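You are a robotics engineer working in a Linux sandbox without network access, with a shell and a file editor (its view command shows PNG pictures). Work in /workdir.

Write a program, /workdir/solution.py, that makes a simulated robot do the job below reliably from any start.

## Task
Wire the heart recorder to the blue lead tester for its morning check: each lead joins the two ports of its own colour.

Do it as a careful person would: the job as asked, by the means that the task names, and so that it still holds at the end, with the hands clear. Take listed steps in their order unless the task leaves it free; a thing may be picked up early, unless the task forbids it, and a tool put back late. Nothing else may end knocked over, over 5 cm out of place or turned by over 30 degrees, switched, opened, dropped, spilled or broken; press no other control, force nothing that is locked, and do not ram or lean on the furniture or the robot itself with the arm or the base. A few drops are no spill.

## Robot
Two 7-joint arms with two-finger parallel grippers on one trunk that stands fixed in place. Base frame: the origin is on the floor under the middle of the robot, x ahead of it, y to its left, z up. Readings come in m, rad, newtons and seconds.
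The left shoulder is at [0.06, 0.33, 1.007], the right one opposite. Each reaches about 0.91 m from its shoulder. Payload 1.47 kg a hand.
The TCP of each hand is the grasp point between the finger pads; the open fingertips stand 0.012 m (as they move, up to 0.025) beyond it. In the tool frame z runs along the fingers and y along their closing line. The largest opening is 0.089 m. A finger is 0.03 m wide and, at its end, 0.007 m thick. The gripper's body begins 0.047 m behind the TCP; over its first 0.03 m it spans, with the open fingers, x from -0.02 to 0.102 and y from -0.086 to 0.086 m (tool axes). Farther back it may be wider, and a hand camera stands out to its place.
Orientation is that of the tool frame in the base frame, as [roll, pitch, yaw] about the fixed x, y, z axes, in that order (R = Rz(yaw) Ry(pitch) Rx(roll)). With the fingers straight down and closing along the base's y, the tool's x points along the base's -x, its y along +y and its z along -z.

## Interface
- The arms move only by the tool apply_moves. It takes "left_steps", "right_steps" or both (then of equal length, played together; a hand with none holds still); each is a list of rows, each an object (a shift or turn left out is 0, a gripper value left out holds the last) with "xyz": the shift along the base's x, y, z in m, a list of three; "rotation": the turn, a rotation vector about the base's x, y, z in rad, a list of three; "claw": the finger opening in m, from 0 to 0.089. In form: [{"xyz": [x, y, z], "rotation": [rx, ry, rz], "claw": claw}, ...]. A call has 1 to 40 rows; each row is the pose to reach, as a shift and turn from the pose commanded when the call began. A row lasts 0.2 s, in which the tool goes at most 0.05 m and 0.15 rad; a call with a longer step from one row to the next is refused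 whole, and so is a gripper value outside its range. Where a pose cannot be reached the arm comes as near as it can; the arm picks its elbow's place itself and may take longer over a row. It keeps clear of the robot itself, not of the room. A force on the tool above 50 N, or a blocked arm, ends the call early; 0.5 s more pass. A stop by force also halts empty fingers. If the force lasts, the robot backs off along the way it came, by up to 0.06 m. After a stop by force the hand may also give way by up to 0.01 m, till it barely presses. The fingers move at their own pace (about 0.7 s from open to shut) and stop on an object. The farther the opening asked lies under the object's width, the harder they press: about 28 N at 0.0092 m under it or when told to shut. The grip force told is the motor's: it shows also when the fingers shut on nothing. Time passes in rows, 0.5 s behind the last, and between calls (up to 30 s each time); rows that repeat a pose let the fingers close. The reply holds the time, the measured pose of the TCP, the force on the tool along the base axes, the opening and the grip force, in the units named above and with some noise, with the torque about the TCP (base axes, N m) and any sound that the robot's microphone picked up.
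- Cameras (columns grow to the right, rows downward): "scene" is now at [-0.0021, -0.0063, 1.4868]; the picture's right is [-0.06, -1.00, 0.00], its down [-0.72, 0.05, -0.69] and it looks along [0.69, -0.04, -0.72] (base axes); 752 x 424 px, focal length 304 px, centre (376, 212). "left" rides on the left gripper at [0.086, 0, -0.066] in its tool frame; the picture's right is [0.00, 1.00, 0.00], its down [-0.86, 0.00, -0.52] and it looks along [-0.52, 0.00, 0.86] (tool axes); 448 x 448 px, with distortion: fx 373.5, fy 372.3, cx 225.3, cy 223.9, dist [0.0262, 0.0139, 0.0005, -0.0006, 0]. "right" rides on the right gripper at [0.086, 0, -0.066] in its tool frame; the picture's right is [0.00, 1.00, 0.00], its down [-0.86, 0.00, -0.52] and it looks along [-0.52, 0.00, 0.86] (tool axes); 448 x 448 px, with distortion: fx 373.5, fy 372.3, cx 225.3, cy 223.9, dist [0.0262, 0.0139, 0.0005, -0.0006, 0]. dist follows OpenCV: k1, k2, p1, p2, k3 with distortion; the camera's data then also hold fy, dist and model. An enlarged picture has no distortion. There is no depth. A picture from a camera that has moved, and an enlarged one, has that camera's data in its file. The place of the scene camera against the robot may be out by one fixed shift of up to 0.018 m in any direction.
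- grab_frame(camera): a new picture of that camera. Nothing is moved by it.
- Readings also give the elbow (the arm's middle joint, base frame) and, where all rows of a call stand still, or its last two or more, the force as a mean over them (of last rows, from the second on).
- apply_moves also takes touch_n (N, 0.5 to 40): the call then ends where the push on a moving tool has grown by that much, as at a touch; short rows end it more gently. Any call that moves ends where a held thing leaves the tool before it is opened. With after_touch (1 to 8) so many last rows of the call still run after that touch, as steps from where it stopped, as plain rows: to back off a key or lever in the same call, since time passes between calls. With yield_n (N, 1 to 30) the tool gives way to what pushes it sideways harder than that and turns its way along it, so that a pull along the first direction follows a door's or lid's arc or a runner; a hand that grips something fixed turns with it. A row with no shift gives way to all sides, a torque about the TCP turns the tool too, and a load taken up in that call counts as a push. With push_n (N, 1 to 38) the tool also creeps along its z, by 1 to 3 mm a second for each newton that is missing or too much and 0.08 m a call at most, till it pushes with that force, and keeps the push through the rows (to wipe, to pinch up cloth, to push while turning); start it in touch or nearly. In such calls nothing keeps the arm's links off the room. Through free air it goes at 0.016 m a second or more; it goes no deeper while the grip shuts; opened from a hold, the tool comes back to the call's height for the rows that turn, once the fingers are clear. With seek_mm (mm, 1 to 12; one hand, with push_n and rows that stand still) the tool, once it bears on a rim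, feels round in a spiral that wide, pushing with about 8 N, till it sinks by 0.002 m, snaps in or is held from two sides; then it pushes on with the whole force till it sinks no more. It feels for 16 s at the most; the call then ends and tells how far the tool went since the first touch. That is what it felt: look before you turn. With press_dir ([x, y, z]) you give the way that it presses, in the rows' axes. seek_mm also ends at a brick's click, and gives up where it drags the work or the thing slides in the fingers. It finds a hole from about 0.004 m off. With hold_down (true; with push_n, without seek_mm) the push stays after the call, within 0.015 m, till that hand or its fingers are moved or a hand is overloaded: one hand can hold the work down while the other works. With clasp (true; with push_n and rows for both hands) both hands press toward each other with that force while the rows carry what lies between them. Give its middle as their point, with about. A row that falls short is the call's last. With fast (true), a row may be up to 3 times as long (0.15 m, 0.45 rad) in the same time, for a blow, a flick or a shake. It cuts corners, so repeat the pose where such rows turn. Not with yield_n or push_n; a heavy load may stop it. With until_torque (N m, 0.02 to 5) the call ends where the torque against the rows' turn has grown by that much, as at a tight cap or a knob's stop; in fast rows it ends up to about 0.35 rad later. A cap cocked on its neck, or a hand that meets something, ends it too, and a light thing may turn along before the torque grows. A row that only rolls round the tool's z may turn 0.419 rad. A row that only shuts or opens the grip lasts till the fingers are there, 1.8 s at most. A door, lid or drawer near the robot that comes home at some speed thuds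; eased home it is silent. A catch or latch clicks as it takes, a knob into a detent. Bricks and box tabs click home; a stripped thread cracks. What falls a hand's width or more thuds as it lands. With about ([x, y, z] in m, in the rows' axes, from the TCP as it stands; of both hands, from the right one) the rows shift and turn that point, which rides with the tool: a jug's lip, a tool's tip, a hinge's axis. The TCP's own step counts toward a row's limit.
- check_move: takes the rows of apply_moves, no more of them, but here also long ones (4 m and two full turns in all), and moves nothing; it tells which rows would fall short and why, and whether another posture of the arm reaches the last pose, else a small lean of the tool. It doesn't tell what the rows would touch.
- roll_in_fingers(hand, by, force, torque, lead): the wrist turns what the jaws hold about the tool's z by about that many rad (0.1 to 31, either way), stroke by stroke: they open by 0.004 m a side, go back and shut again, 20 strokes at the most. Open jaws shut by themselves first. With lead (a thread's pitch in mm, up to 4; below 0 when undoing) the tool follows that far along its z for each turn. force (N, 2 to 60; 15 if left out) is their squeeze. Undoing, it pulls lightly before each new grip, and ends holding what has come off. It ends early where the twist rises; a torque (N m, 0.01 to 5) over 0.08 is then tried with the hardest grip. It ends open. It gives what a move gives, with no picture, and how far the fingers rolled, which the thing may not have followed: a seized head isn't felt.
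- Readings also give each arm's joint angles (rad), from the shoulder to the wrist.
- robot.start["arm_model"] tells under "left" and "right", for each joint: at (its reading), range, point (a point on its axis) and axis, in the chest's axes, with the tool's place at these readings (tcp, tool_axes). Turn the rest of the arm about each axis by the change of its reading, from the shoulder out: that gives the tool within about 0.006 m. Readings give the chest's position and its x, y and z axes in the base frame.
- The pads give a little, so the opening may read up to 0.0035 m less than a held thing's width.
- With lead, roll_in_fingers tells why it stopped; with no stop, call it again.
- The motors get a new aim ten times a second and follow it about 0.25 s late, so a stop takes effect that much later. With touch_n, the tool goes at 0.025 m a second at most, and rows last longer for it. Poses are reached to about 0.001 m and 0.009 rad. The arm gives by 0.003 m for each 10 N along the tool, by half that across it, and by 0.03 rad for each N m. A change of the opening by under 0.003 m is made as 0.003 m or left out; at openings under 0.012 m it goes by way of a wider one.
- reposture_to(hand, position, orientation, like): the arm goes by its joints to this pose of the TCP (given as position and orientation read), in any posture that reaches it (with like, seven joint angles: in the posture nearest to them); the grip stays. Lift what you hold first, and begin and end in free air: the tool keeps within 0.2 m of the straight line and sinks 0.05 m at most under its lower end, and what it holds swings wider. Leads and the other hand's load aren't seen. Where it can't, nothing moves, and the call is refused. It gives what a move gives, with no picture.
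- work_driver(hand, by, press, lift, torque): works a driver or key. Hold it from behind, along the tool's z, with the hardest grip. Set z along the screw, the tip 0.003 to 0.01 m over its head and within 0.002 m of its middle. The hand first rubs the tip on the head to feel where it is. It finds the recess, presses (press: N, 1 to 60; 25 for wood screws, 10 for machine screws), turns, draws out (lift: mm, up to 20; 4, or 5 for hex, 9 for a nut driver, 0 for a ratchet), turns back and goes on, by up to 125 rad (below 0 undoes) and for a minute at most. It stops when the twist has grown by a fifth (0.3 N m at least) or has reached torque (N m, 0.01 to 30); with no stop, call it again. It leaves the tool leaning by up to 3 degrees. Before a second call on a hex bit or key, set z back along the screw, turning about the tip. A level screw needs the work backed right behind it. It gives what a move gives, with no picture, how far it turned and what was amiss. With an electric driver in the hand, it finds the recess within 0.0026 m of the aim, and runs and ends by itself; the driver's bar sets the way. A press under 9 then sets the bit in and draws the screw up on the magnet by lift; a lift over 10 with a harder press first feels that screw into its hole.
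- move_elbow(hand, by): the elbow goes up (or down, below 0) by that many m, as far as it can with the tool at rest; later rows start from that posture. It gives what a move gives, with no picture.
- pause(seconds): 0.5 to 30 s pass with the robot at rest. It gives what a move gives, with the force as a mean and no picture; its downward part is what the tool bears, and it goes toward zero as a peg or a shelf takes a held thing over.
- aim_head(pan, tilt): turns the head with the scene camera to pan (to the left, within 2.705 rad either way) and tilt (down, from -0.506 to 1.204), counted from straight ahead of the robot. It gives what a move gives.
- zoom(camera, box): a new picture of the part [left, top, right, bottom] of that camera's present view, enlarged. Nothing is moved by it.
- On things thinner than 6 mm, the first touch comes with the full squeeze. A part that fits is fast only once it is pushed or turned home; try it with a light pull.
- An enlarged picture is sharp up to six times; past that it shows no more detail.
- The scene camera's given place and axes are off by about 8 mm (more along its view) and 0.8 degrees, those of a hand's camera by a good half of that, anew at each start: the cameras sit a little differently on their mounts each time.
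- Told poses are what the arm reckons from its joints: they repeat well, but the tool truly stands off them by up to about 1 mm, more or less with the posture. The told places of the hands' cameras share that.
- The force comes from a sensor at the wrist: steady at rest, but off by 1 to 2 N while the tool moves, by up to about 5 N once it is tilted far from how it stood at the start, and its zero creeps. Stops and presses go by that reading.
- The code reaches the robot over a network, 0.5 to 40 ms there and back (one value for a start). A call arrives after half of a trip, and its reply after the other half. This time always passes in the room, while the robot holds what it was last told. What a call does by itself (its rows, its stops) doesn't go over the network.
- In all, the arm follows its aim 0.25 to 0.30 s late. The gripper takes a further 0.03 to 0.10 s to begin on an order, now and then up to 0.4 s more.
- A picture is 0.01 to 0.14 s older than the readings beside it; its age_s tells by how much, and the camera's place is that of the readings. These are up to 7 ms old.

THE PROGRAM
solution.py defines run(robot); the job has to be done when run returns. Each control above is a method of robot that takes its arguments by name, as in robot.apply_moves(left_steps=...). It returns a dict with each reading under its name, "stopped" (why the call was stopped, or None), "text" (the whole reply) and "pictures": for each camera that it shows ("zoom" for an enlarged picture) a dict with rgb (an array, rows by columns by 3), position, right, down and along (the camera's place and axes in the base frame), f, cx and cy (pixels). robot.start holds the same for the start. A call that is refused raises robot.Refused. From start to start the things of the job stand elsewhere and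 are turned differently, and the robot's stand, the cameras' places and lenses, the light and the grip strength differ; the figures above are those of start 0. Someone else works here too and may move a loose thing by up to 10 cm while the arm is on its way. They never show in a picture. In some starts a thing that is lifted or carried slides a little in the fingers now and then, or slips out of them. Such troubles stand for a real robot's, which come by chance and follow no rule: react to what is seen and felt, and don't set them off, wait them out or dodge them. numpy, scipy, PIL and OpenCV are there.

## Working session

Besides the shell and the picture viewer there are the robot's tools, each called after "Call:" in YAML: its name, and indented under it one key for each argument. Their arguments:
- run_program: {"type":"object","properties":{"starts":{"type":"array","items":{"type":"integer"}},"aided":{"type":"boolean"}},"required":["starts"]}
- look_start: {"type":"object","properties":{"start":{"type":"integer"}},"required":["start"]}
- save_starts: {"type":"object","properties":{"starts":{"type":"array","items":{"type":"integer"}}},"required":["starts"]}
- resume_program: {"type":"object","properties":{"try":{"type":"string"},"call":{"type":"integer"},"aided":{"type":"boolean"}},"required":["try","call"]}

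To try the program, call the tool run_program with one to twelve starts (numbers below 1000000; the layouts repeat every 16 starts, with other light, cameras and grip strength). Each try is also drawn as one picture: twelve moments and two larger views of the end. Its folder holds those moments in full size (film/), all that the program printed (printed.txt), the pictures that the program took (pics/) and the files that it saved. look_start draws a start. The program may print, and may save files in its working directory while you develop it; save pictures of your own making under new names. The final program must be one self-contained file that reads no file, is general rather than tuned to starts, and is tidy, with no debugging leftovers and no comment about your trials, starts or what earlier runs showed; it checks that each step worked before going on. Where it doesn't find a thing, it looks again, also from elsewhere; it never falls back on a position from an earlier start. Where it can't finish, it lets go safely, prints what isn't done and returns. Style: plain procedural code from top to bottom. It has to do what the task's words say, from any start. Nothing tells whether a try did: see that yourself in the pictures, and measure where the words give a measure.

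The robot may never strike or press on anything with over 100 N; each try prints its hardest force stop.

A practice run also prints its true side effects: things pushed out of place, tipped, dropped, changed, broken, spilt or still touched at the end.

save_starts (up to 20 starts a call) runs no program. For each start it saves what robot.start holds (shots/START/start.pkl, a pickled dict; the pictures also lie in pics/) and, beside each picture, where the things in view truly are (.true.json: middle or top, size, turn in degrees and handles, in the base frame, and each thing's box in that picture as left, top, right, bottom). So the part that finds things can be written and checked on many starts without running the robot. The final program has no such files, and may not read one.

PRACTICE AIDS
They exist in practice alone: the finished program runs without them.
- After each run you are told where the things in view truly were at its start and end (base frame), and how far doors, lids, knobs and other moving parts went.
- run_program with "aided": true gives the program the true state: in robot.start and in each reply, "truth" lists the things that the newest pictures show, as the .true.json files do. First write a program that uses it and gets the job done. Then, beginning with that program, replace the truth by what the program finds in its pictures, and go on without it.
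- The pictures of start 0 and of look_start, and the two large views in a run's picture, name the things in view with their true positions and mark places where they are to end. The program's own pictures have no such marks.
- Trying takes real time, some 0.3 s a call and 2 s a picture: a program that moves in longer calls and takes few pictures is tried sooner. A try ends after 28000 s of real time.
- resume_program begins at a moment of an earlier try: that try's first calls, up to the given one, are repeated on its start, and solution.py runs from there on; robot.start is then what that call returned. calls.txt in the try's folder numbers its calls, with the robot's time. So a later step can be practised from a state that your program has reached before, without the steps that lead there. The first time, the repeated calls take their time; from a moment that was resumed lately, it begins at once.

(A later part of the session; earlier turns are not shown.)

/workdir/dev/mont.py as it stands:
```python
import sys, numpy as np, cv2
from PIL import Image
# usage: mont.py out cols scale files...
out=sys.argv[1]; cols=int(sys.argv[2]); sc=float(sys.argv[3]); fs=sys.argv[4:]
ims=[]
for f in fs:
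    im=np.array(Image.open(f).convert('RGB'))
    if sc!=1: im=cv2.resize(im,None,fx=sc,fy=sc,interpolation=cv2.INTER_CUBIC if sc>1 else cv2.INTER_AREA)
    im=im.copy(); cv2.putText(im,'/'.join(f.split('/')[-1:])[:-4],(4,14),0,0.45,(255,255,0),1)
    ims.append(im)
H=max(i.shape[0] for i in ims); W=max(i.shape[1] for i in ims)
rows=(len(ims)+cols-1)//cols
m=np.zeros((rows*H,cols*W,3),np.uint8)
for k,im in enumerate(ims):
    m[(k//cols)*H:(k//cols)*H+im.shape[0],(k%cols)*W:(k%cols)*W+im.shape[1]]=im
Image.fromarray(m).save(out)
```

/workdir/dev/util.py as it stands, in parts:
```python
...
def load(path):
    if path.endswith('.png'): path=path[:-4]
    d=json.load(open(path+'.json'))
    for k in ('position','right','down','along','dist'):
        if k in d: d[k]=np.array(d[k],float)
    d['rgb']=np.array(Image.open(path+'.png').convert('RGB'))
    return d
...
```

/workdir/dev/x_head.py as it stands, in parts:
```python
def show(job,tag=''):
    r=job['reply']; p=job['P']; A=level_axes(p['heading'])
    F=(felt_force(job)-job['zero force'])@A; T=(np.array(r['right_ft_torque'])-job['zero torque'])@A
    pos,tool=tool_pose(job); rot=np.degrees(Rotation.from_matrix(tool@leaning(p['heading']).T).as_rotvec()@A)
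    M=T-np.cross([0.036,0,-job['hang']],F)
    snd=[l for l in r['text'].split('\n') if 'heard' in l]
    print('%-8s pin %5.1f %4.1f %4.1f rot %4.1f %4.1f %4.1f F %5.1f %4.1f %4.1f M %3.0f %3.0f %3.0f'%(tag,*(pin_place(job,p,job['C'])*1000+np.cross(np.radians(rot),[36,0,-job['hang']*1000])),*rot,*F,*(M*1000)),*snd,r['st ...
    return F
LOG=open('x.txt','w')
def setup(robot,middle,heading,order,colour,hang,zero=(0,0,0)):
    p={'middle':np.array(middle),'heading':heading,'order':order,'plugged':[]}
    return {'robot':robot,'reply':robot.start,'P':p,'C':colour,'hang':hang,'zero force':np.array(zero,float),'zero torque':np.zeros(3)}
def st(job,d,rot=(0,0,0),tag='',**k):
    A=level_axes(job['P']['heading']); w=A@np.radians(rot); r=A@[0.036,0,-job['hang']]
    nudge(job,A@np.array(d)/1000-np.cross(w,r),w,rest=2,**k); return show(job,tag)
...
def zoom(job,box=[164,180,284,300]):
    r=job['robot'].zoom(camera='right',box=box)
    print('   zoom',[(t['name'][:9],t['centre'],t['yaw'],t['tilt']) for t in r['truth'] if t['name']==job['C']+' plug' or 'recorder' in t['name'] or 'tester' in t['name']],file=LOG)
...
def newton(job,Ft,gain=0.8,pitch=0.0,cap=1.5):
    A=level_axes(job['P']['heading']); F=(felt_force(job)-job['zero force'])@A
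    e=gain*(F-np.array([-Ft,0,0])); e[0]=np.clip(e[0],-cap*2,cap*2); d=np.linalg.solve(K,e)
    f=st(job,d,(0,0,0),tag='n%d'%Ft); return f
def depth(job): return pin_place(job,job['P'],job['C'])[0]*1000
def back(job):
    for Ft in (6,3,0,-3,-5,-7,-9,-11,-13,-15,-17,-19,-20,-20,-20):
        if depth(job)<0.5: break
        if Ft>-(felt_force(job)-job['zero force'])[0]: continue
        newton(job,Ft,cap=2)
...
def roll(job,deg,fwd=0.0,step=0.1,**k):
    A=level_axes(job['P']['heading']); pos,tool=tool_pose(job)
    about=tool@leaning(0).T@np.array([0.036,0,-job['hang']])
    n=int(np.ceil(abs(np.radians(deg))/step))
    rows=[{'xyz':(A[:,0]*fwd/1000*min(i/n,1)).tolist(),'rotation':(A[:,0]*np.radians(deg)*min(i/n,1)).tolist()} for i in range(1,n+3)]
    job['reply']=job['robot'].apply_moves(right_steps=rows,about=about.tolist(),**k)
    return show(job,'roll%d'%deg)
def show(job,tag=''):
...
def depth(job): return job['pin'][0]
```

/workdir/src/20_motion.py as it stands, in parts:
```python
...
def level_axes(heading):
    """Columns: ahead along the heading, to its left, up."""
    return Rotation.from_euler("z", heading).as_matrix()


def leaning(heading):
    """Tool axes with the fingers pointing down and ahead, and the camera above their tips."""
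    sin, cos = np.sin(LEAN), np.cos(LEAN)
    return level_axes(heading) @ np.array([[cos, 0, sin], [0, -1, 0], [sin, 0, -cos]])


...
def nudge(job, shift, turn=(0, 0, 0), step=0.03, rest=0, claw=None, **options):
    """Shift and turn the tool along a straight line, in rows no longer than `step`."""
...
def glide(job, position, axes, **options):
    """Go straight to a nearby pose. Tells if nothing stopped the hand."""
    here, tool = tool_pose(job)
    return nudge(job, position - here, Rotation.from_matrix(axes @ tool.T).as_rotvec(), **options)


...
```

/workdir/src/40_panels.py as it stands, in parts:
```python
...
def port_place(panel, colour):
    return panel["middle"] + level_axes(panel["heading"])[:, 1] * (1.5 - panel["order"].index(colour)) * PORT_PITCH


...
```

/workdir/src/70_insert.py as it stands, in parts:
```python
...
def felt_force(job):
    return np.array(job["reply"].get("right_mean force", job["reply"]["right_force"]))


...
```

```bash
cd /workdir; ls runs | tail -2; cut -c1-200 runs/021_start2/x.txt
```

```text
020_start2
021_start2
PORT green
zero     pin -11.5  0.2  0.1 rot  0.2  0.1  0.1 F   0.0  0.0  0.0 M   0   0   0 
zero     pin  -3.1  0.3  1.1 rot  0.1 -0.4  0.0 F   0.0  0.0  0.0 M   0   0   0 
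         pin  -1.0 -0.2  1.0 rot  0.1 -0.4  0.0 F   0.2 -0.1 -0.1 M  11 -20  12 
         pin   1.2  0.1  0.9 rot  0.1 -0.4  0.0 F   0.1 -0.1 -0.1 M   2 -22  14 
n11      pin   1.8 -0.0  0.6 rot  0.1 -0.3  0.0 F  -0.7  0.1  0.1 M -12  -3   6 
n11      pin   2.6 -0.0  0.8 rot  0.1 -0.1  0.1 F  -2.7  0.8 -1.0 M -25  -6 -18 
n11      pin   2.8  0.0  0.8 rot  0.1  0.0  0.2 F  -3.8  0.7 -0.9 M -23 -30 -15 
n11      pin   3.4 -0.1  0.8 rot  0.0  0.0 -0.0 F  -5.8 -0.1 -0.1 M  -5 -35   2 
n11      pin   4.2 -0.4  0.7 rot -0.0  0.2  0.0 F  -6.8  0.5 -0.5 M -18 -15   0 
n11      pin   5.7 -0.1  0.9 rot -0.0  0.2  0.0 F  -4.7  0.3 -1.3 M -43   8 -32 
n11      pin   7.0 -0.0  1.0 rot -0.0  0.2  0.0 F  -5.7  0.0 -0.9 M   4 -34  10 
n11      pin   7.1 -0.2  0.9 rot -0.0  0.3  0.0 F  -7.4  0.4 -0.2 M  -6 -48   5 
n11      pin   7.5 -0.1  0.9 rot -0.0  0.3  0.0 F  -9.5 -0.3  0.6 M   2 -20  10 
n11      pin   7.5 -0.1  0.8 rot -0.0  0.5  0.1 F  -8.8  0.5 -0.8 M   5 -16  11 
n11      pin   7.8 -0.0  0.9 rot -0.1  0.6  0.1 F -11.5 -0.2  0.1 M  -8 -16 -14 
n6       pin   7.8 -0.1  0.9 rot  0.0  0.3  0.0 F  -7.6  0.5 -0.3 M -15   2  -7 
n3       pin   7.8 -0.1  0.9 rot  0.0  0.0 -0.0 F  -5.0 -0.2 -0.0 M -14 -34 -14 
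n0       pin   7.8 -0.1  1.0 rot  0.1 -0.4 -0.1 F   1.3 -0.0 -1.4 M -11 -59 -10 
n-3      pin   7.7  0.1  1.3 rot  0.1 -0.7 -0.1 F   3.8 -0.3  0.1 M -26 -21 -19 
n-5      pin   7.7  0.1  1.3 rot  0.1 -0.7 -0.1 F   3.8 -0.3  0.1 M -38 -39 -30 
n-7      pin   7.7  0.0  1.4 rot  0.1 -0.9 -0.2 F   5.1 -0.5  0.9 M -24  -2 -23 
n-9      pin   6.0 -0.0  1.0 rot  0.1 -0.9 -0.2 F   5.0 -0.8  1.1 M -16 -16 -20 
n-11     pin   1.7  0.7 -1.4 rot  0.1 -0.4  0.0 F   1.1 -0.4  0.8 M -173 -10 -175 
n-13     pin   0.1  1.0 -2.2 rot  0.1 -0.4  0.0 F   0.1  0.1 -0.0 M -32   1 -14 
         pin  -8.8  0.8 -2.3 rot  0.1 -0.4  0.0 F  -0.2  0.2  0.1 M -16 -10 -19 
PORT black
zero     pin -12.9  0.1  0.1 rot -0.2  0.2 -0.0 F   0.0  0.0  0.0 M   0   0   0 
zero     pin  -2.8 -0.2 -0.1 rot  0.1 -0.4 -0.2 F   0.0  0.0  0.0 M   0   0   0 
         pin  -0.5 -0.7  0.2 rot  0.1 -0.4 -0.2 F  -0.0  0.0  0.0 M   0  10  -0 
         pin   0.6  0.0 -0.6 rot  0.1 -0.3 -0.1 F  -0.6  0.5 -0.5 M   8 -23  11 
n11      pin   2.2  0.4  0.1 rot  0.1 -0.2 -0.2 F  -2.3  1.1 -1.1 M -14 -73 -19 
n11      pin   2.4  0.5  0.1 rot  0.1 -0.2 -0.1 F  -3.2  0.9 -0.4 M -19 -46 -22 
n11      pin   2.8  0.1  0.1 rot -0.0  0.0 -0.3 F  -4.6  0.3 -0.9 M -13 -40 -28 
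n11      pin   3.3  0.2  0.1 rot -0.0  0.0 -0.3 F  -5.7 -0.0 -0.9 M  -5 -34 -17 
n11      pin   4.1  0.3 -0.3 rot  0.0  0.1 -0.1 F  -6.7 -0.0 -0.6 M  -5 -37 -29 
n11      pin   6.4  0.3  0.1 rot -0.2  0.0 -0.1 F  -5.1  0.4 -1.1 M  -6 -48  -4 
n11      pin   6.7  0.2  0.0 rot -0.2  0.1 -0.1 F  -6.3  0.8 -0.6 M -17 -70 -19 
n11      pin   6.9  0.3  0.1 rot -0.2  0.1 -0.3 F  -7.6 -0.0 -0.0 M -15 -37 -27 
n11      pin   7.8  0.4 -0.0 rot -0.2  0.2 -0.2 F -10.7  0.0  1.2 M -26 -44 -39 
n6       pin   7.8  0.4 -0.1 rot -0.2  0.1 -0.2 F  -6.0  0.1 -0.7 M -28 -33 -31 
n3       pin   7.8  0.5 -0.0 rot -0.2 -0.1 -0.3 F  -4.6 -0.1 -0.2 M -27 -41 -37 
n0       pin   7.8  0.4  0.1 rot -0.2 -0.4 -0.3 F   1.3  0.4 -1.6 M -20 -57 -34 
n-3      pin   7.9  0.3  0.2 rot -0.2 -0.8 -0.4 F   2.0 -1.2  2.2 M  -8 -26 -29 
n-5      pin   7.6  0.3  0.2 rot -0.2 -0.8 -0.3 F   5.5 -0.3  0.2 M  -8  -7 -21 
n-7      pin   7.2  0.3  0.1 rot -0.2 -0.8 -0.3 F   5.5 -0.3  0.2 M  -8 -10 -22 
n-9      pin   6.0  0.6  0.1 rot -0.1 -0.9 -0.3 F   4.6 -0.7  1.2 M -11 -52 -27 
n-11     pin   0.5  0.8 -2.1 rot -0.2 -0.3 -0.2 F   0.7  0.0  0.7 M -21  20 -21 
         pin  -6.4  0.9 -1.9 rot -0.2 -0.4 -0.2 F  -0.2  0.1 -0.0 M -12 -15 -22 
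PORT white
zero     pin -12.2  0.1 -0.3 rot  0.0  0.1  0.4 F   0.0  0.0  0.0 M   0   0   0 
zero     pin  -3.5 -0.1  0.2 rot -0.0  0.1 -0.2 F   0.0  0.0  0.0 M   0   0   0 
         pin  -1.3  0.5  0.0 rot -0.0  0.1 -0.2 F   0.1 -0.1 -0.0 M  42 -10  24 
         pin   0.6  0.4 -0.1 rot -0.2 -0.2 -0.1 F  -0.6  0.1 -0.4 M  38 -30  27 
n11      pin   0.8  0.5 -0.4 rot -0.2  0.1  0.0 F  -3.5  0.3 -1.2 M  16 -46  10 
n11      pin   2.2  0.9 -0.4 rot -0.2  0.0  0.0 F  -2.5  0.6 -1.7 M  29 -32  29 
n11      pin   2.9  0.6 -0.6 rot -0.2  0.0 -0.0 F  -3.5  0.6 -0.7 M  -0   4  -1 
n11      pin   3.0  0.8 -0.6 rot -0.2  0.1  0.0 F  -4.5  0.6 -1.0 M   2  11  10 
n11      pin   3.4  0.7 -0.5 rot -0.2  0.2  0.0 F  -5.4  0.5 -0.7 M   4   7  -7 
n11      pin   5.8  0.5 -0.4 rot -0.2  0.1 -0.1 F  -4.8 -0.0 -1.0 M   4 -16  -9 
n11      pin   6.8  0.8 -0.3 rot -0.2  0.2  0.0 F  -5.0  0.5 -1.1 M  -8 -45  -7 
n11      pin   7.0  0.8 -0.3 rot -0.2  0.2  0.0 F  -6.3  0.3 -0.6 M -14 -66 -11 
n11      pin   7.2  0.8 -0.3 rot -0.2  0.3 -0.1 F  -8.6  0.2  0.3 M -19 -29 -25 
n11      pin   7.9  0.5 -0.4 rot -0.2  0.4 -0.1 F -10.9 -0.9  0.9 M  -4 -51  -7 
n6       pin   7.9  0.5 -0.4 rot -0.2  0.3 -0.1 F  -6.9  0.2 -0.6 M -10 -32  -6 
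n3       pin   7.9  0.5 -0.4 rot -0.2  0.0 -0.1 F  -3.3  0.3 -0.8 M -15 -24 -11 
n0       pin   7.9  0.5 -0.3 rot -0.2 -0.4 -0.2 F   0.7  0.1  0.2 M -24 -15 -14 
n-3      pin   7.9  0.7 -0.3 rot -0.2 -0.5 -0.2 F   4.4  0.1  1.2 M -16  24  -5 
n-5      pin   7.9  0.7 -0.2 rot -0.2 -0.6 -0.2 F   4.4  0.2  1.3 M -17  17  -7 
n-7      pin   7.8  0.7 -0.1 rot -0.2 -0.6 -0.2 F   7.2  0.6 -0.6 M -17   3 -12 
n-9      pin   7.7  0.7 -0.1 rot -0.2 -0.7 -0.3 F   7.6 -0.2  0.3 M -20  14  -4 
n-11     pin   5.5  0.7 -0.5 rot -0.2 -0.7 -0.3 F   5.4 -0.8  1.3 M  34  36  27 
n-13     pin   0.8  1.6 -2.4 rot -0.2 -0.2 -0.0 F   0.5 -0.3  0.3 M  -3  22 -29 
n-15     pin  -1.0  3.2 -3.3 rot -0.2 -0.3 -0.0 F   0.1  0.1  0.1 M  -3  -6  -4 
         pin  -9.5  2.6 -2.6 rot -0.2 -0.3 -0.0 F   0.1  0.1  0.2 M  18  17 -14 
PORT red
zero     pin -12.2  0.0 -0.7 rot -0.2  0.2 -0.0 F   0.0  0.0  0.0 M   0   0   0 
zero     pin  -3.0  0.1  0.3 rot  0.2 -0.4 -0.1 F   0.0  0.0  0.0 M   0   0   0 
         pin  -1.0 -0.5  0.1 rot  0.2 -0.4 -0.1 F   0.1 -0.1 -0.2 M -28 -15 -17 
         pin  -0.4  0.3 -0.4 rot  0.2 -0.2 -0.0 F  -1.5 -0.0 -0.9 M   3  15  10 
n11      pin  -0.2  0.3 -0.5 rot  0.2  0.0  0.1 F  -4.6  0.3 -1.4 M  -3 -37  -2 
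n11      pin   0.9  0.7 -1.3 rot  0.2  0.1  0.1 F  -5.2  0.9 -1.6 M -25 -18 -13 
n11      pin   2.9  0.8 -0.5 rot  0.3  0.0  0.1 F  -3.2  0.7 -1.0 M  -3 -10   4 
n11      pin   3.3  0.8 -0.6 rot  0.3  0.1  0.1 F  -4.5  0.8 -0.3 M -25  -4  -0 
n11      pin   3.8  0.6 -0.6 rot  0.2  0.3  0.1 F  -6.4  0.2 -0.9 M -20 -21  -8 
n11      pin   5.9  0.6 -0.5 rot  0.2  0.1  0.1 F  -4.9  0.0 -1.0 M  -8 -61  -2 
n11      pin   6.9  0.6 -0.4 rot  0.3  0.2  0.2 F  -6.2  0.7 -0.4 M -22 -26 -16 
n11      pin   7.0  0.5 -0.4 rot  0.2  0.3  0.1 F  -7.2  0.7 -0.9 M -22 -40 -18 
n11      pin   7.6  0.7 -0.4 rot  0.2  0.4  0.2 F  -9.2  0.2 -0.1 M -19 -57  -8 
n11      pin   7.7  0.7 -0.4 rot  0.2  0.5  0.1 F -10.1  0.0  0.3 M -36 -55 -23 
   zoom [('red plug', [0.686, -0.201, 0.781], 80.0, 91), ('heart rec', [0.821, -0.134, 0.783], -88.0, 0), ('lead test', [0.79, -0.374, 0.783], -100.0, 0)]
roll20   pin   8.4  0.5 -0.5 rot 20.0  0.5  0.3 F  -7.7 -0.1  0.8 M -18 110 169 
n12      pin   8.5  0.5 -0.4 rot 20.0  0.6  0.3 F -10.8 -1.1  1.1 M -18  72 159 
n12      pin   8.4  0.4 -0.5 rot 20.0  0.9  0.5 F -11.2  0.1  0.1 M  -3  93 183 
roll-40  pin  10.2  0.3  0.0 rot -19.8  0.5  0.5 F  -8.7  0.8 -3.3 M -118 -158 -203 
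n12      pin  10.3  0.2  0.1 rot -19.9  0.4  0.3 F -13.2  0.6  0.4 M -116 -164 -198 
n12      pin  10.2  0.3  0.1 rot -19.9  0.3  0.3 F -10.8  0.2 -0.5 M -117 -163 -196 
roll40   pin  11.0 -0.0 -0.4 rot 19.9  0.1  0.0 F  -6.8 -0.4  0.2 M -24 149 171 
n12      pin  11.1  0.1 -0.4 rot 20.1  0.4  0.3 F -10.7 -0.9  1.1 M -20 126 173 
n12      pin  11.1  0.0 -0.5 rot 20.2  0.6  0.4 F -10.9  0.1 -0.1 M -20 127 186 
roll-40  pin  12.7  0.0 -0.2 rot -19.9  0.7  0.3 F  -8.6  1.1 -3.7 M -119 -181 -184 
n12      pin  12.7  0.0 -0.1 rot -20.0  0.6  0.1 F -13.4  0.6  0.3 M -137 -191 -184 
n12      pin  12.7  0.1 -0.2 rot -19.9  0.5  0.1 F -11.1  0.2 -0.4 M -127 -195 -181 
roll40   pin  13.6 -0.3 -0.3 rot 20.0  0.5  0.1 F  -8.5 -0.4  1.4 M -24 116 177 
n12      pin  13.7 -0.3 -0.3 rot 20.1  0.6  0.2 F -10.3 -0.6 -0.6 M  -8 -138 238 
n12      pin  13.7 -0.3 -0.3 rot 20.1  0.8  0.3 F -11.2 -0.3 -0.1 M -11 138 207 
roll-40  pin  14.5 -1.1  0.8 rot -19.8  0.6  0.4 F -12.8  0.8 -0.7 M -138 -165 -169 
n12      pin  14.5 -1.0  0.9 rot -19.9  0.3  0.3 F -11.4  0.6 -0.4 M -124 -172 -165 
n12      pin  14.4 -0.9  0.8 rot -19.9  0.4  0.3 F -11.8 -0.2  0.1 M -123 -163 -153 
roll20   pin  15.1 -0.6  0.5 rot  0.1  0.5  0.4 F  -9.6 -0.0 -0.7 M -53 -60 -22 
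n12      pin  15.1 -0.7  0.5 rot  0.1  0.6  0.4 F -12.7 -1.0  0.0 M -49 -45 -19 
n12      pin  15.2 -0.7  0.7 rot  0.1  0.6  0.5 F -12.0 -0.1  0.0 M -60 -20 -32 
   zoom [('red plug', [0.69, -0.203, 0.782], 97.0, 89), ('heart rec', [0.823, -0.135, 0.783], -88.0, 0), ('lead test', [0.79, -0.374, 0.783], -100.0, 0)]
```

```bash
cd /workdir; python3 dev/mont.py dev/a.png 2 1 runs/021_start2/pics/*zoom.png; grep -n "heard" -r runs/021_start2/*.txt | head
```

```text
(no output)
```

View /workdir/dev/a.png

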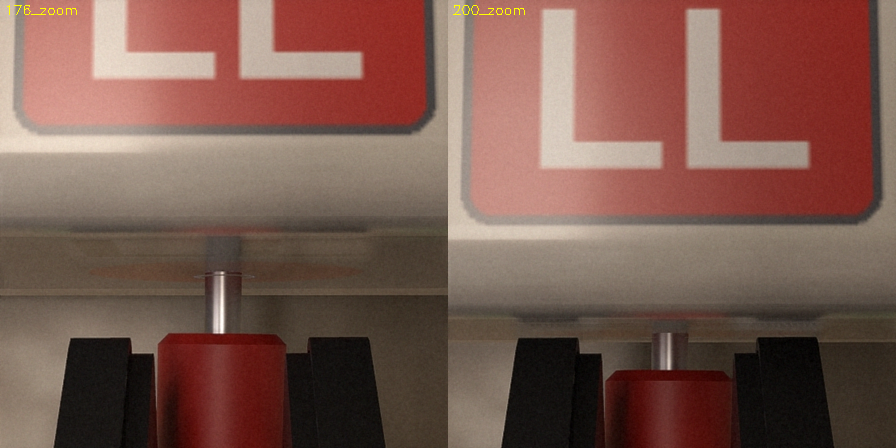

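```bash
cd /workdir; python3 - <<'EOF'
import pickle
j=pickle.load(open('runs/015_start2/job.pkl','rb'))
for p in j['panels']: print({k:v for k,v in p.items() if k in('middle','heading','order','name')})
EOF
cat >> dev/x_head.py <<'EOF'
def place(job,pin,rot=(0,0,0)):
    A=level_axes(job['P']['heading']); R=Rotation.from_rotvec(A@np.radians(rot)).as_matrix()
    pos=port_place(job['P'],job['C'])+A@(np.array(pin)/1000)-R@A@[0.042,0,-job['hang']]
    for _ in range(2): glide(job,pos,R@leaning(job['P']['heading']),rest=2)
    job['zero force']=felt_force(job); job['zero torque']=np.array(job['reply']['right_ft_torque']); show(job,'zero')
EOF
cat > dev/x7.py <<'EOF'
def go(job,top):
    st(job,(2,0,0)); st(job,(2,0,0))
    for k in range(15):
        f=newton(job,top+1,cap=1.5)
        if depth(job)>9.8 or -f[0]>top: break
    back(job); st(job,(-8,0,0))
def run(robot):
    job=setup(robot,[0.703,-0.1394,0.7823],0.0304,('white','black','green','red'),'red',0.0231)
    nudge(job,(0,0,0),rest=2)
    for r in (12,24,36,-15,-30):
        print('ROLL',r,file=LOG)
        place(job,(-10,0,0.2),(r,0,0)); place(job,(-3,0,0.2),(r,0,0)); go(job,10)
    place(job,(-40,0,0.2))
    job['P']={'middle':np.array([TM]),'heading':TH,'order':('black','white','red','green')}
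    for c in ('black','white','red','green'):
        print('PORT',c,file=LOG); job['C']=c
        place(job,(-14,0,0.2)); place(job,(-3,0,0.2)); go(job,10)
    LOG.close()
EOF
```

```text
{'middle': array([ 0.7033265 , -0.13934249,  0.78231232]), 'heading': np.float64(0.028619842931728572), 'order': ('white', 'black', 'green', 'red'), 'name': 'recorder'}
{'middle': array([ 0.72216377, -0.36269833,  0.78231232]), 'heading': np.float64(-0.1823757385381092), 'order': ('black', 'white', 'red', 'green'), 'name': 'tester'}
```

```bash
cd /workdir; sed -i 's/np.array(\[TM\])/np.array([0.72216,-0.36270,0.78231])/; s/:TH,/:-0.18238,/' dev/x7.py; cat src/[1-7]*.py dev/x_head.py dev/x7.py > solution.py
```

```text
(no output)
```

Call:
resume_program:
  try: "015_start2"
  call: 51
  aided: true

```text
start 2: the program ran to its end; ended at 323 s after 209 calls; force stops 0; side effects: w red lead a is still touched; picture: runs/022_start2/film.png
truly, at the start (base frame, m): green lead middle [0.669, -0.386, 0.742]; green plug middle [0.669, -0.19, 0.746], turned 6.0 degrees; green plug middle [0.669, -0.582, 0.746], turned 6.0 degrees; white lead middle [0.56, -0.229, 0.742]; white plug middle [0.542, -0.034, 0.746], turned 11.0 degrees; white plug middle [0.578, -0.424, 0.746], turned 11.0 degrees; red lead middle [0.633, -0.307, 0.743]; red plug middle [0.63, -0.111, 0.746], turned 4.0 degrees; red plug middle [0.632, -0.503, 0.746], turned 5.0 degrees; black lead middle [0.622, -0.192, 0.742]; black plug middle [0.595, 0.002, 0.746], turned 14.0 degrees; black plug middle [0.649, -0.386, 0.746], turned 15.0 degrees; round tape measure middle [0.6, 0.08, 0.749], turned -90.0 degrees; rounds card middle [0.645, 0.179, 0.797], turned -180.0 degrees;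 thick memo pad middle [0.695, 0.073, 0.748], turned -87.0 degrees; small ward tablet middle [0.645, 0.255, 0.802], turned -180.0 degrees
truly, at the end (base frame, m): green lead middle [0.669, -0.386, 0.742]; green plug middle [0.669, -0.19, 0.746], turned 6.0 degrees; white lead middle [0.546, -0.232, 0.742]; white plug middle [0.542, -0.034, 0.746], turned 23.0 degrees; white plug middle [0.547, -0.429, 0.746], turned 180.0 degrees; red lead middle [0.589, -0.419, 0.749]; red plug middle [0.682, -0.42, 0.786], turned 43.0 degrees; black lead middle [0.622, -0.192, 0.742]; black plug middle [0.595, 0.002, 0.746], turned 14.0 degrees; black plug middle [0.649, -0.386, 0.746], turned 15.0 degrees; lead tester middle [0.79, -0.374, 0.783], turned -100.0 degrees; heart recorder middle [0.821, -0.134, 0.783], turned -88.0 degrees; orange clipboard pen flap middle [0.587, 0.46, 0.793], turned to 90.0 degrees (shut 0.0, open 91.0)
truly, parts that move: orange clipboard pen flap turns from 0 (shut) to 91 (open) degrees: 90 at the start, 90 to 90 on the way, 90 at the end
```

```bash
cd /workdir; cat > dev/prof.py <<'EOF'
import sys
for l in open(sys.argv[1]):
    w=l.split()
    if not w: continue
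    if w[0] in('ROLL','PORT','ROT','CASE'): print('\n'+l.strip(),end=': ')
    elif w[0][0]=='n' and 'pin' in w and w[0][1]!='-' and int(w[0][1:])>6:
        i=w.index('F'); print('%s:%s'%(w[2],w[i+1][1:]),end=' ')
        if 'heard' in l: print('SNAP',end=' ')
print()
EOF
python3 dev/prof.py runs/022_start2/x.txt
```

```text
ROLL 12: 2.0:1.2 2.7:2.9 3.5:4.9 3.8:6.1 5.7:4.8 6.9:6.3 7.1:7.7 7.5:9.4 7.6:10.8 
ROLL 24: 0.4:4.0 2.7:3.3 3.5:5.2 3.8:6.6 6.0:4.7 6.8:6.7 7.3:8.8 7.4:9.9 7.4:9.3 7.9:11.5 
ROLL 36: 2.0:1.4 2.8:3.3 3.1:4.4 3.7:6.1 5.7:4.7 6.9:5.5 7.4:7.9 7.3:8.9 7.9:11.0 
ROLL -15: 2.1:1.3 2.6:3.2 3.7:5.6 3.9:6.4 6.1:4.7 7.2:5.4 7.4:7.7 7.7:10.5 
ROLL -30: 1.0:3.1 2.4:2.4 3.5:4.0 3.6:5.6 5.6:5.3 6.8:5.6 7.2:7.7 7.7:8.8 7.9:10.2 
PORT black: 1.6:2.2 2.5:3.0 3.0:4.3 3.6:6.0 5.4:5.5 5.9:5.0 7.1:7.4 7.3:8.7 7.5:10.1 
PORT white: 1.0:2.4 2.6:2.0 3.0:3.6 3.8:5.4 4.1:7.2 6.6:4.7 7.1:6.7 7.2:8.6 7.6:10.4 
PORT red: 0.1:4.1 2.1:3.1 3.0:3.6 3.7:7.0 4.1:8.7 5.8:5.7 6.7:8.3 6.7:8.6 6.7:11.1 
PORT green: -0.5:7.3 -0.6:10.2 
```

```bash
cd /workdir; cat > dev/x8.py <<'EOF'
def run(robot):
    job=setup(robot,[0.703,-0.1394,0.7823],0.0304,('white','black','green','red'),'red',0.0231)
    nudge(job,(0,0,0),rest=2)
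    place(job,(-3,0,0.2)); print('raw',job['zero force'],file=LOG)
    st(job,(2,0,0)); st(job,(2,0,0))
    for k in range(14):
        f=newton(job,12,cap=2)
        if depth(job)>9.5 or -f[0]>10: break
    zoom(job)
    for n,deg in enumerate((15,-30,30,-30,30,-30,30,-30)):
        for k in range(abs(deg)//15 if n>1 else abs(deg)//5):
            roll(job,np.sign(deg)*(15 if n>1 else 5),step=0.022)
            if job['snap']: break
        newton(job,12)
        zoom(job)
        if job['snap']: break
    LOG.close()
EOF
cat src/[1-7]*.py dev/x_head.py dev/x8.py > solution.py
```

```text
(no output)
```

Call:
resume_program:
  try: "015_start2"
  call: 51
  aided: true

```text
start 2: the program ran to its end; ended at 160 s after 48 calls; force stops 0; side effects: w red lead a is still touched; picture: runs/023_start2/film.png
truly, at the start (base frame, m): green lead middle [0.669, -0.386, 0.742]; green plug middle [0.669, -0.19, 0.746], turned 6.0 degrees; green plug middle [0.669, -0.582, 0.746], turned 6.0 degrees; white lead middle [0.56, -0.229, 0.742]; white plug middle [0.542, -0.034, 0.746], turned 11.0 degrees; white plug middle [0.578, -0.424, 0.746], turned 11.0 degrees; red lead middle [0.633, -0.307, 0.743]; red plug middle [0.63, -0.111, 0.746], turned 4.0 degrees; red plug middle [0.632, -0.503, 0.746], turned 5.0 degrees; black lead middle [0.622, -0.192, 0.742]; black plug middle [0.595, 0.002, 0.746], turned 14.0 degrees; black plug middle [0.649, -0.386, 0.746], turned 15.0 degrees; round tape measure middle [0.6, 0.08, 0.749], turned -90.0 degrees; rounds card middle [0.645, 0.179, 0.797], turned -180.0 degrees; thick memo pad middle [0.695, 0.073, 0.748], turned -87.0 degrees; small ward tablet middle [0.645, 0.255, 0.802], turned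 -180.0 degrees
truly, at the end (base frame, m): green lead middle [0.669, -0.386, 0.742]; green plug middle [0.669, -0.19, 0.746], turned 6.0 degrees; white lead middle [0.559, -0.229, 0.742]; white plug middle [0.542, -0.034, 0.746], turned 12.0 degrees; red lead middle [0.614, -0.357, 0.753]; red plug middle [0.689, -0.202, 0.783], turned -101.0 degrees; black lead middle [0.622, -0.192, 0.742]; black plug middle [0.595, 0.002, 0.746], turned 14.0 degrees; heart recorder middle [0.822, -0.134, 0.783], turned -88.0 degrees; lead tester middle [0.79, -0.374, 0.783], turned -100.0 degrees; thick memo pad middle [0.695, 0.073, 0.748], turned -87.0 degrees; round tape measure middle [0.6, 0.08, 0.749], turned -90.0 degrees; chart marker middle [0.791, 0.145, 0.758], turned -90.0 degrees; rounds card middle [0.645, 0.179, 0.797], turned -180.0 degrees; chart marker middle [0.835, 0.145, 0.758], turned -90.0 degrees; pen rest middle [0.835, 0.145, 0.748], turned -90.0 degrees
```

```bash
cd /workdir; cut -c1-130 runs/023_start2/x.txt; python3 dev/mont.py dev/a.png 5 0.55 runs/023_start2/pics/*zoom.png
```

```text
zero     pin  -3.3 -0.6  0.5 rot  0.2  0.1 -0.0 F   0.0  0.0  0.0 M   0   0   0 
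raw [ 2.73 -1.23  0.38]
         pin  -1.6  0.3  0.2 rot  0.2  0.1 -0.0 F  -0.0 -0.1  0.0 M   2 -20  14 
         pin   0.1 -0.4  0.1 rot  0.2  0.1 -0.0 F  -0.1 -0.2  0.0 M  23 -23  26 
n12      pin   1.9 -0.1  0.7 rot  0.2  0.3  0.1 F  -1.5  0.3 -0.8 M   7  27  21 
n12      pin   3.0 -0.1  0.6 rot  0.2  0.5  0.1 F  -4.8  0.9 -1.1 M  -8 -44   7 
n12      pin   3.9 -0.2  0.8 rot  0.2  0.6  0.2 F  -6.8  0.7 -0.5 M  19 -30  34 
n12      pin   6.7 -0.2  2.0 rot  0.2  0.5  0.2 F  -6.0  1.2 -1.2 M -34 -54 -14 
n12      pin   6.8 -0.0  1.9 rot  0.2  0.7  0.1 F -10.1  0.3  0.6 M -21 -16  -3 
   zoom [('red plug', [0.685, -0.202, 0.783], 125.0, 87), ('heart rec', [0.821, -0.134, 0.783], -88.0, 0), ('lead test', [0.79, -0
roll5    pin   7.0  0.0  1.7 rot  4.7  0.5  0.4 F  -7.0  0.6 -0.9 M -34  36  24 
roll5    pin   7.4 -0.4  1.7 rot 10.2  0.7  0.2 F  -6.8  0.3 -1.4 M  -5  23  80 
roll5    pin   7.4 -0.6  1.7 rot 14.8  0.7  0.1 F  -7.2 -0.3 -1.0 M   9 -11 107 
n12      pin   7.4 -0.6  1.7 rot 14.8  0.7  0.1 F -10.4 -0.6  1.2 M   3  15 109 
   zoom [('red plug', [0.685, -0.202, 0.783], 101.0, 87), ('heart rec', [0.821, -0.134, 0.783], -88.0, 0), ('lead test', [0.79, -0
roll-5   pin   7.6 -0.2  1.8 rot 10.0  0.7  0.4 F  -9.1  0.1 -0.4 M -13   6  78 
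roll-5   pin   7.8  0.1  1.7 rot  5.1  0.8  0.5 F  -9.2  0.5 -0.8 M -23   7  39 
roll-5   pin   8.0  0.1  1.7 rot  0.2  0.7  0.6 F  -8.8  0.7 -1.0 M   9 -83  10 
roll-5   pin   8.1  0.1  1.8 rot -4.6  0.5  0.4 F  -9.5  1.2 -0.2 M  -3 -60 -37 
roll-5   pin   8.2  0.6  1.5 rot -9.9  0.8  0.5 F  -9.2  1.4 -1.8 M -54 -108 -97 
roll-5   pin   8.5  0.6  1.6 rot -14.8  0.8  0.5 F  -9.6  1.5 -2.2 M -75 -199 -111 
n12      pin   8.5  0.7  1.5 rot -14.8  0.8  0.5 F -10.7  1.2 -0.6 M -88 -183 -112 
   zoom [('red plug', [0.686, -0.202, 0.783], -104.0, 88), ('heart rec', [0.821, -0.134, 0.783], -88.0, 0), ('lead test', [0.79, -
roll15   pin   8.9  0.5  1.4 rot  0.0  0.7  0.2 F  -7.5  1.3 -0.6 M -47 -48 -28 
roll15   pin   9.1 -0.1  1.2 rot 14.8  0.5  0.3 F  -7.5 -0.2  0.4 M  -0 104 141 
n12      pin   9.2  0.1  1.2 rot 15.0  0.7  0.2 F -11.3 -0.4  0.7 M   4  68 165 
   zoom [('red plug', [0.687, -0.202, 0.783], 97.0, 88), ('heart rec', [0.821, -0.134, 0.783], -88.0, 0), ('lead test', [0.79, -0.
roll-15  pin   9.4  0.4  1.1 rot  0.1  1.0  0.4 F  -9.4  0.1 -0.9 M  -7 -75  -8 
roll-15  pin   9.4  0.8  1.4 rot -14.9  0.6  0.1 F  -9.9  1.5 -1.9 M -70 -144 -123 
n12      pin   9.4  0.7  1.4 rot -15.0  0.6 -0.1 F -11.5  0.6 -0.2 M -71 -138 -121 
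   zoom [('red plug', [0.687, -0.201, 0.783], -100.0, 88), ('heart rec', [0.821, -0.134, 0.783], -88.0, 0), ('lead test', [0.79, -
roll15   pin   9.7  0.4  1.2 rot  0.2  0.7  0.3 F -10.3  0.4  0.6 M -73 -11 -76 
roll15   pin  10.0  0.1  1.0 rot 15.0  0.6  0.1 F -10.2 -0.3  1.1 M -22  77 118 
n12      pin  10.1 -0.0  0.9 rot 14.9  0.7  0.2 F -11.4 -0.3  0.8 M -10  58 119 
   zoom [('red plug', [0.687, -0.202, 0.783], 96.0, 88), ('heart rec', [0.822, -0.134, 0.783], -88.0, 0), ('lead test', [0.79, -0.
roll-15  pin  10.6  0.1  1.0 rot  0.2  0.8  0.2 F -11.4  0.2  0.0 M   3 -11   0 
roll-15  pin  10.3  0.6  1.1 rot -15.0  0.8 -0.0 F -10.4  0.8 -1.7 M -106 -178 -157 
n12      pin  10.3  0.6  1.1 rot -14.9  0.9 -0.1 F -11.3  0.8 -0.6 M -78 -177 -138 
   zoom [('red plug', [0.688, -0.202, 0.783], -100.0, 88), ('heart rec', [0.822, -0.134, 0.783], -88.0, 0), ('lead test', [0.79, -
roll15   pin  11.1  0.1  0.9 rot -0.1  0.9  0.2 F  -9.8  0.2 -0.7 M -59 -46 -50 
roll15   pin  11.5 -0.0  0.8 rot 14.7  0.8  0.3 F  -9.2 -0.3  0.0 M -14  69 104 
n12      pin  11.6 -0.1  0.8 rot 14.7  0.8  0.4 F -11.1 -0.2  0.9 M -22  68 109 
   zoom [('red plug', [0.689, -0.202, 0.783], 96.0, 89), ('heart rec', [0.822, -0.134, 0.783], -88.0, 0), ('lead test', [0.79, -0.
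roll-15  pin  12.1  0.1  0.9 rot -0.0  0.8  0.1 F  -9.8 -0.0 -0.8 M -32 -30 -10 
roll-15  pin  12.5  0.7  1.1 rot -15.1  0.9  0.0 F -10.4  0.9 -1.3 M -75 -181 -129 
n12      pin  12.5  0.7  1.0 rot -15.1  0.9  0.0 F -11.3  0.8  0.0 M -85 -166 -139 
   zoom [('red plug', [0.689, -0.202, 0.783], -101.0, 88), ('heart rec', [0.822, -0.134, 0.783], -88.0, 0), ('lead test', [0.79, -
```

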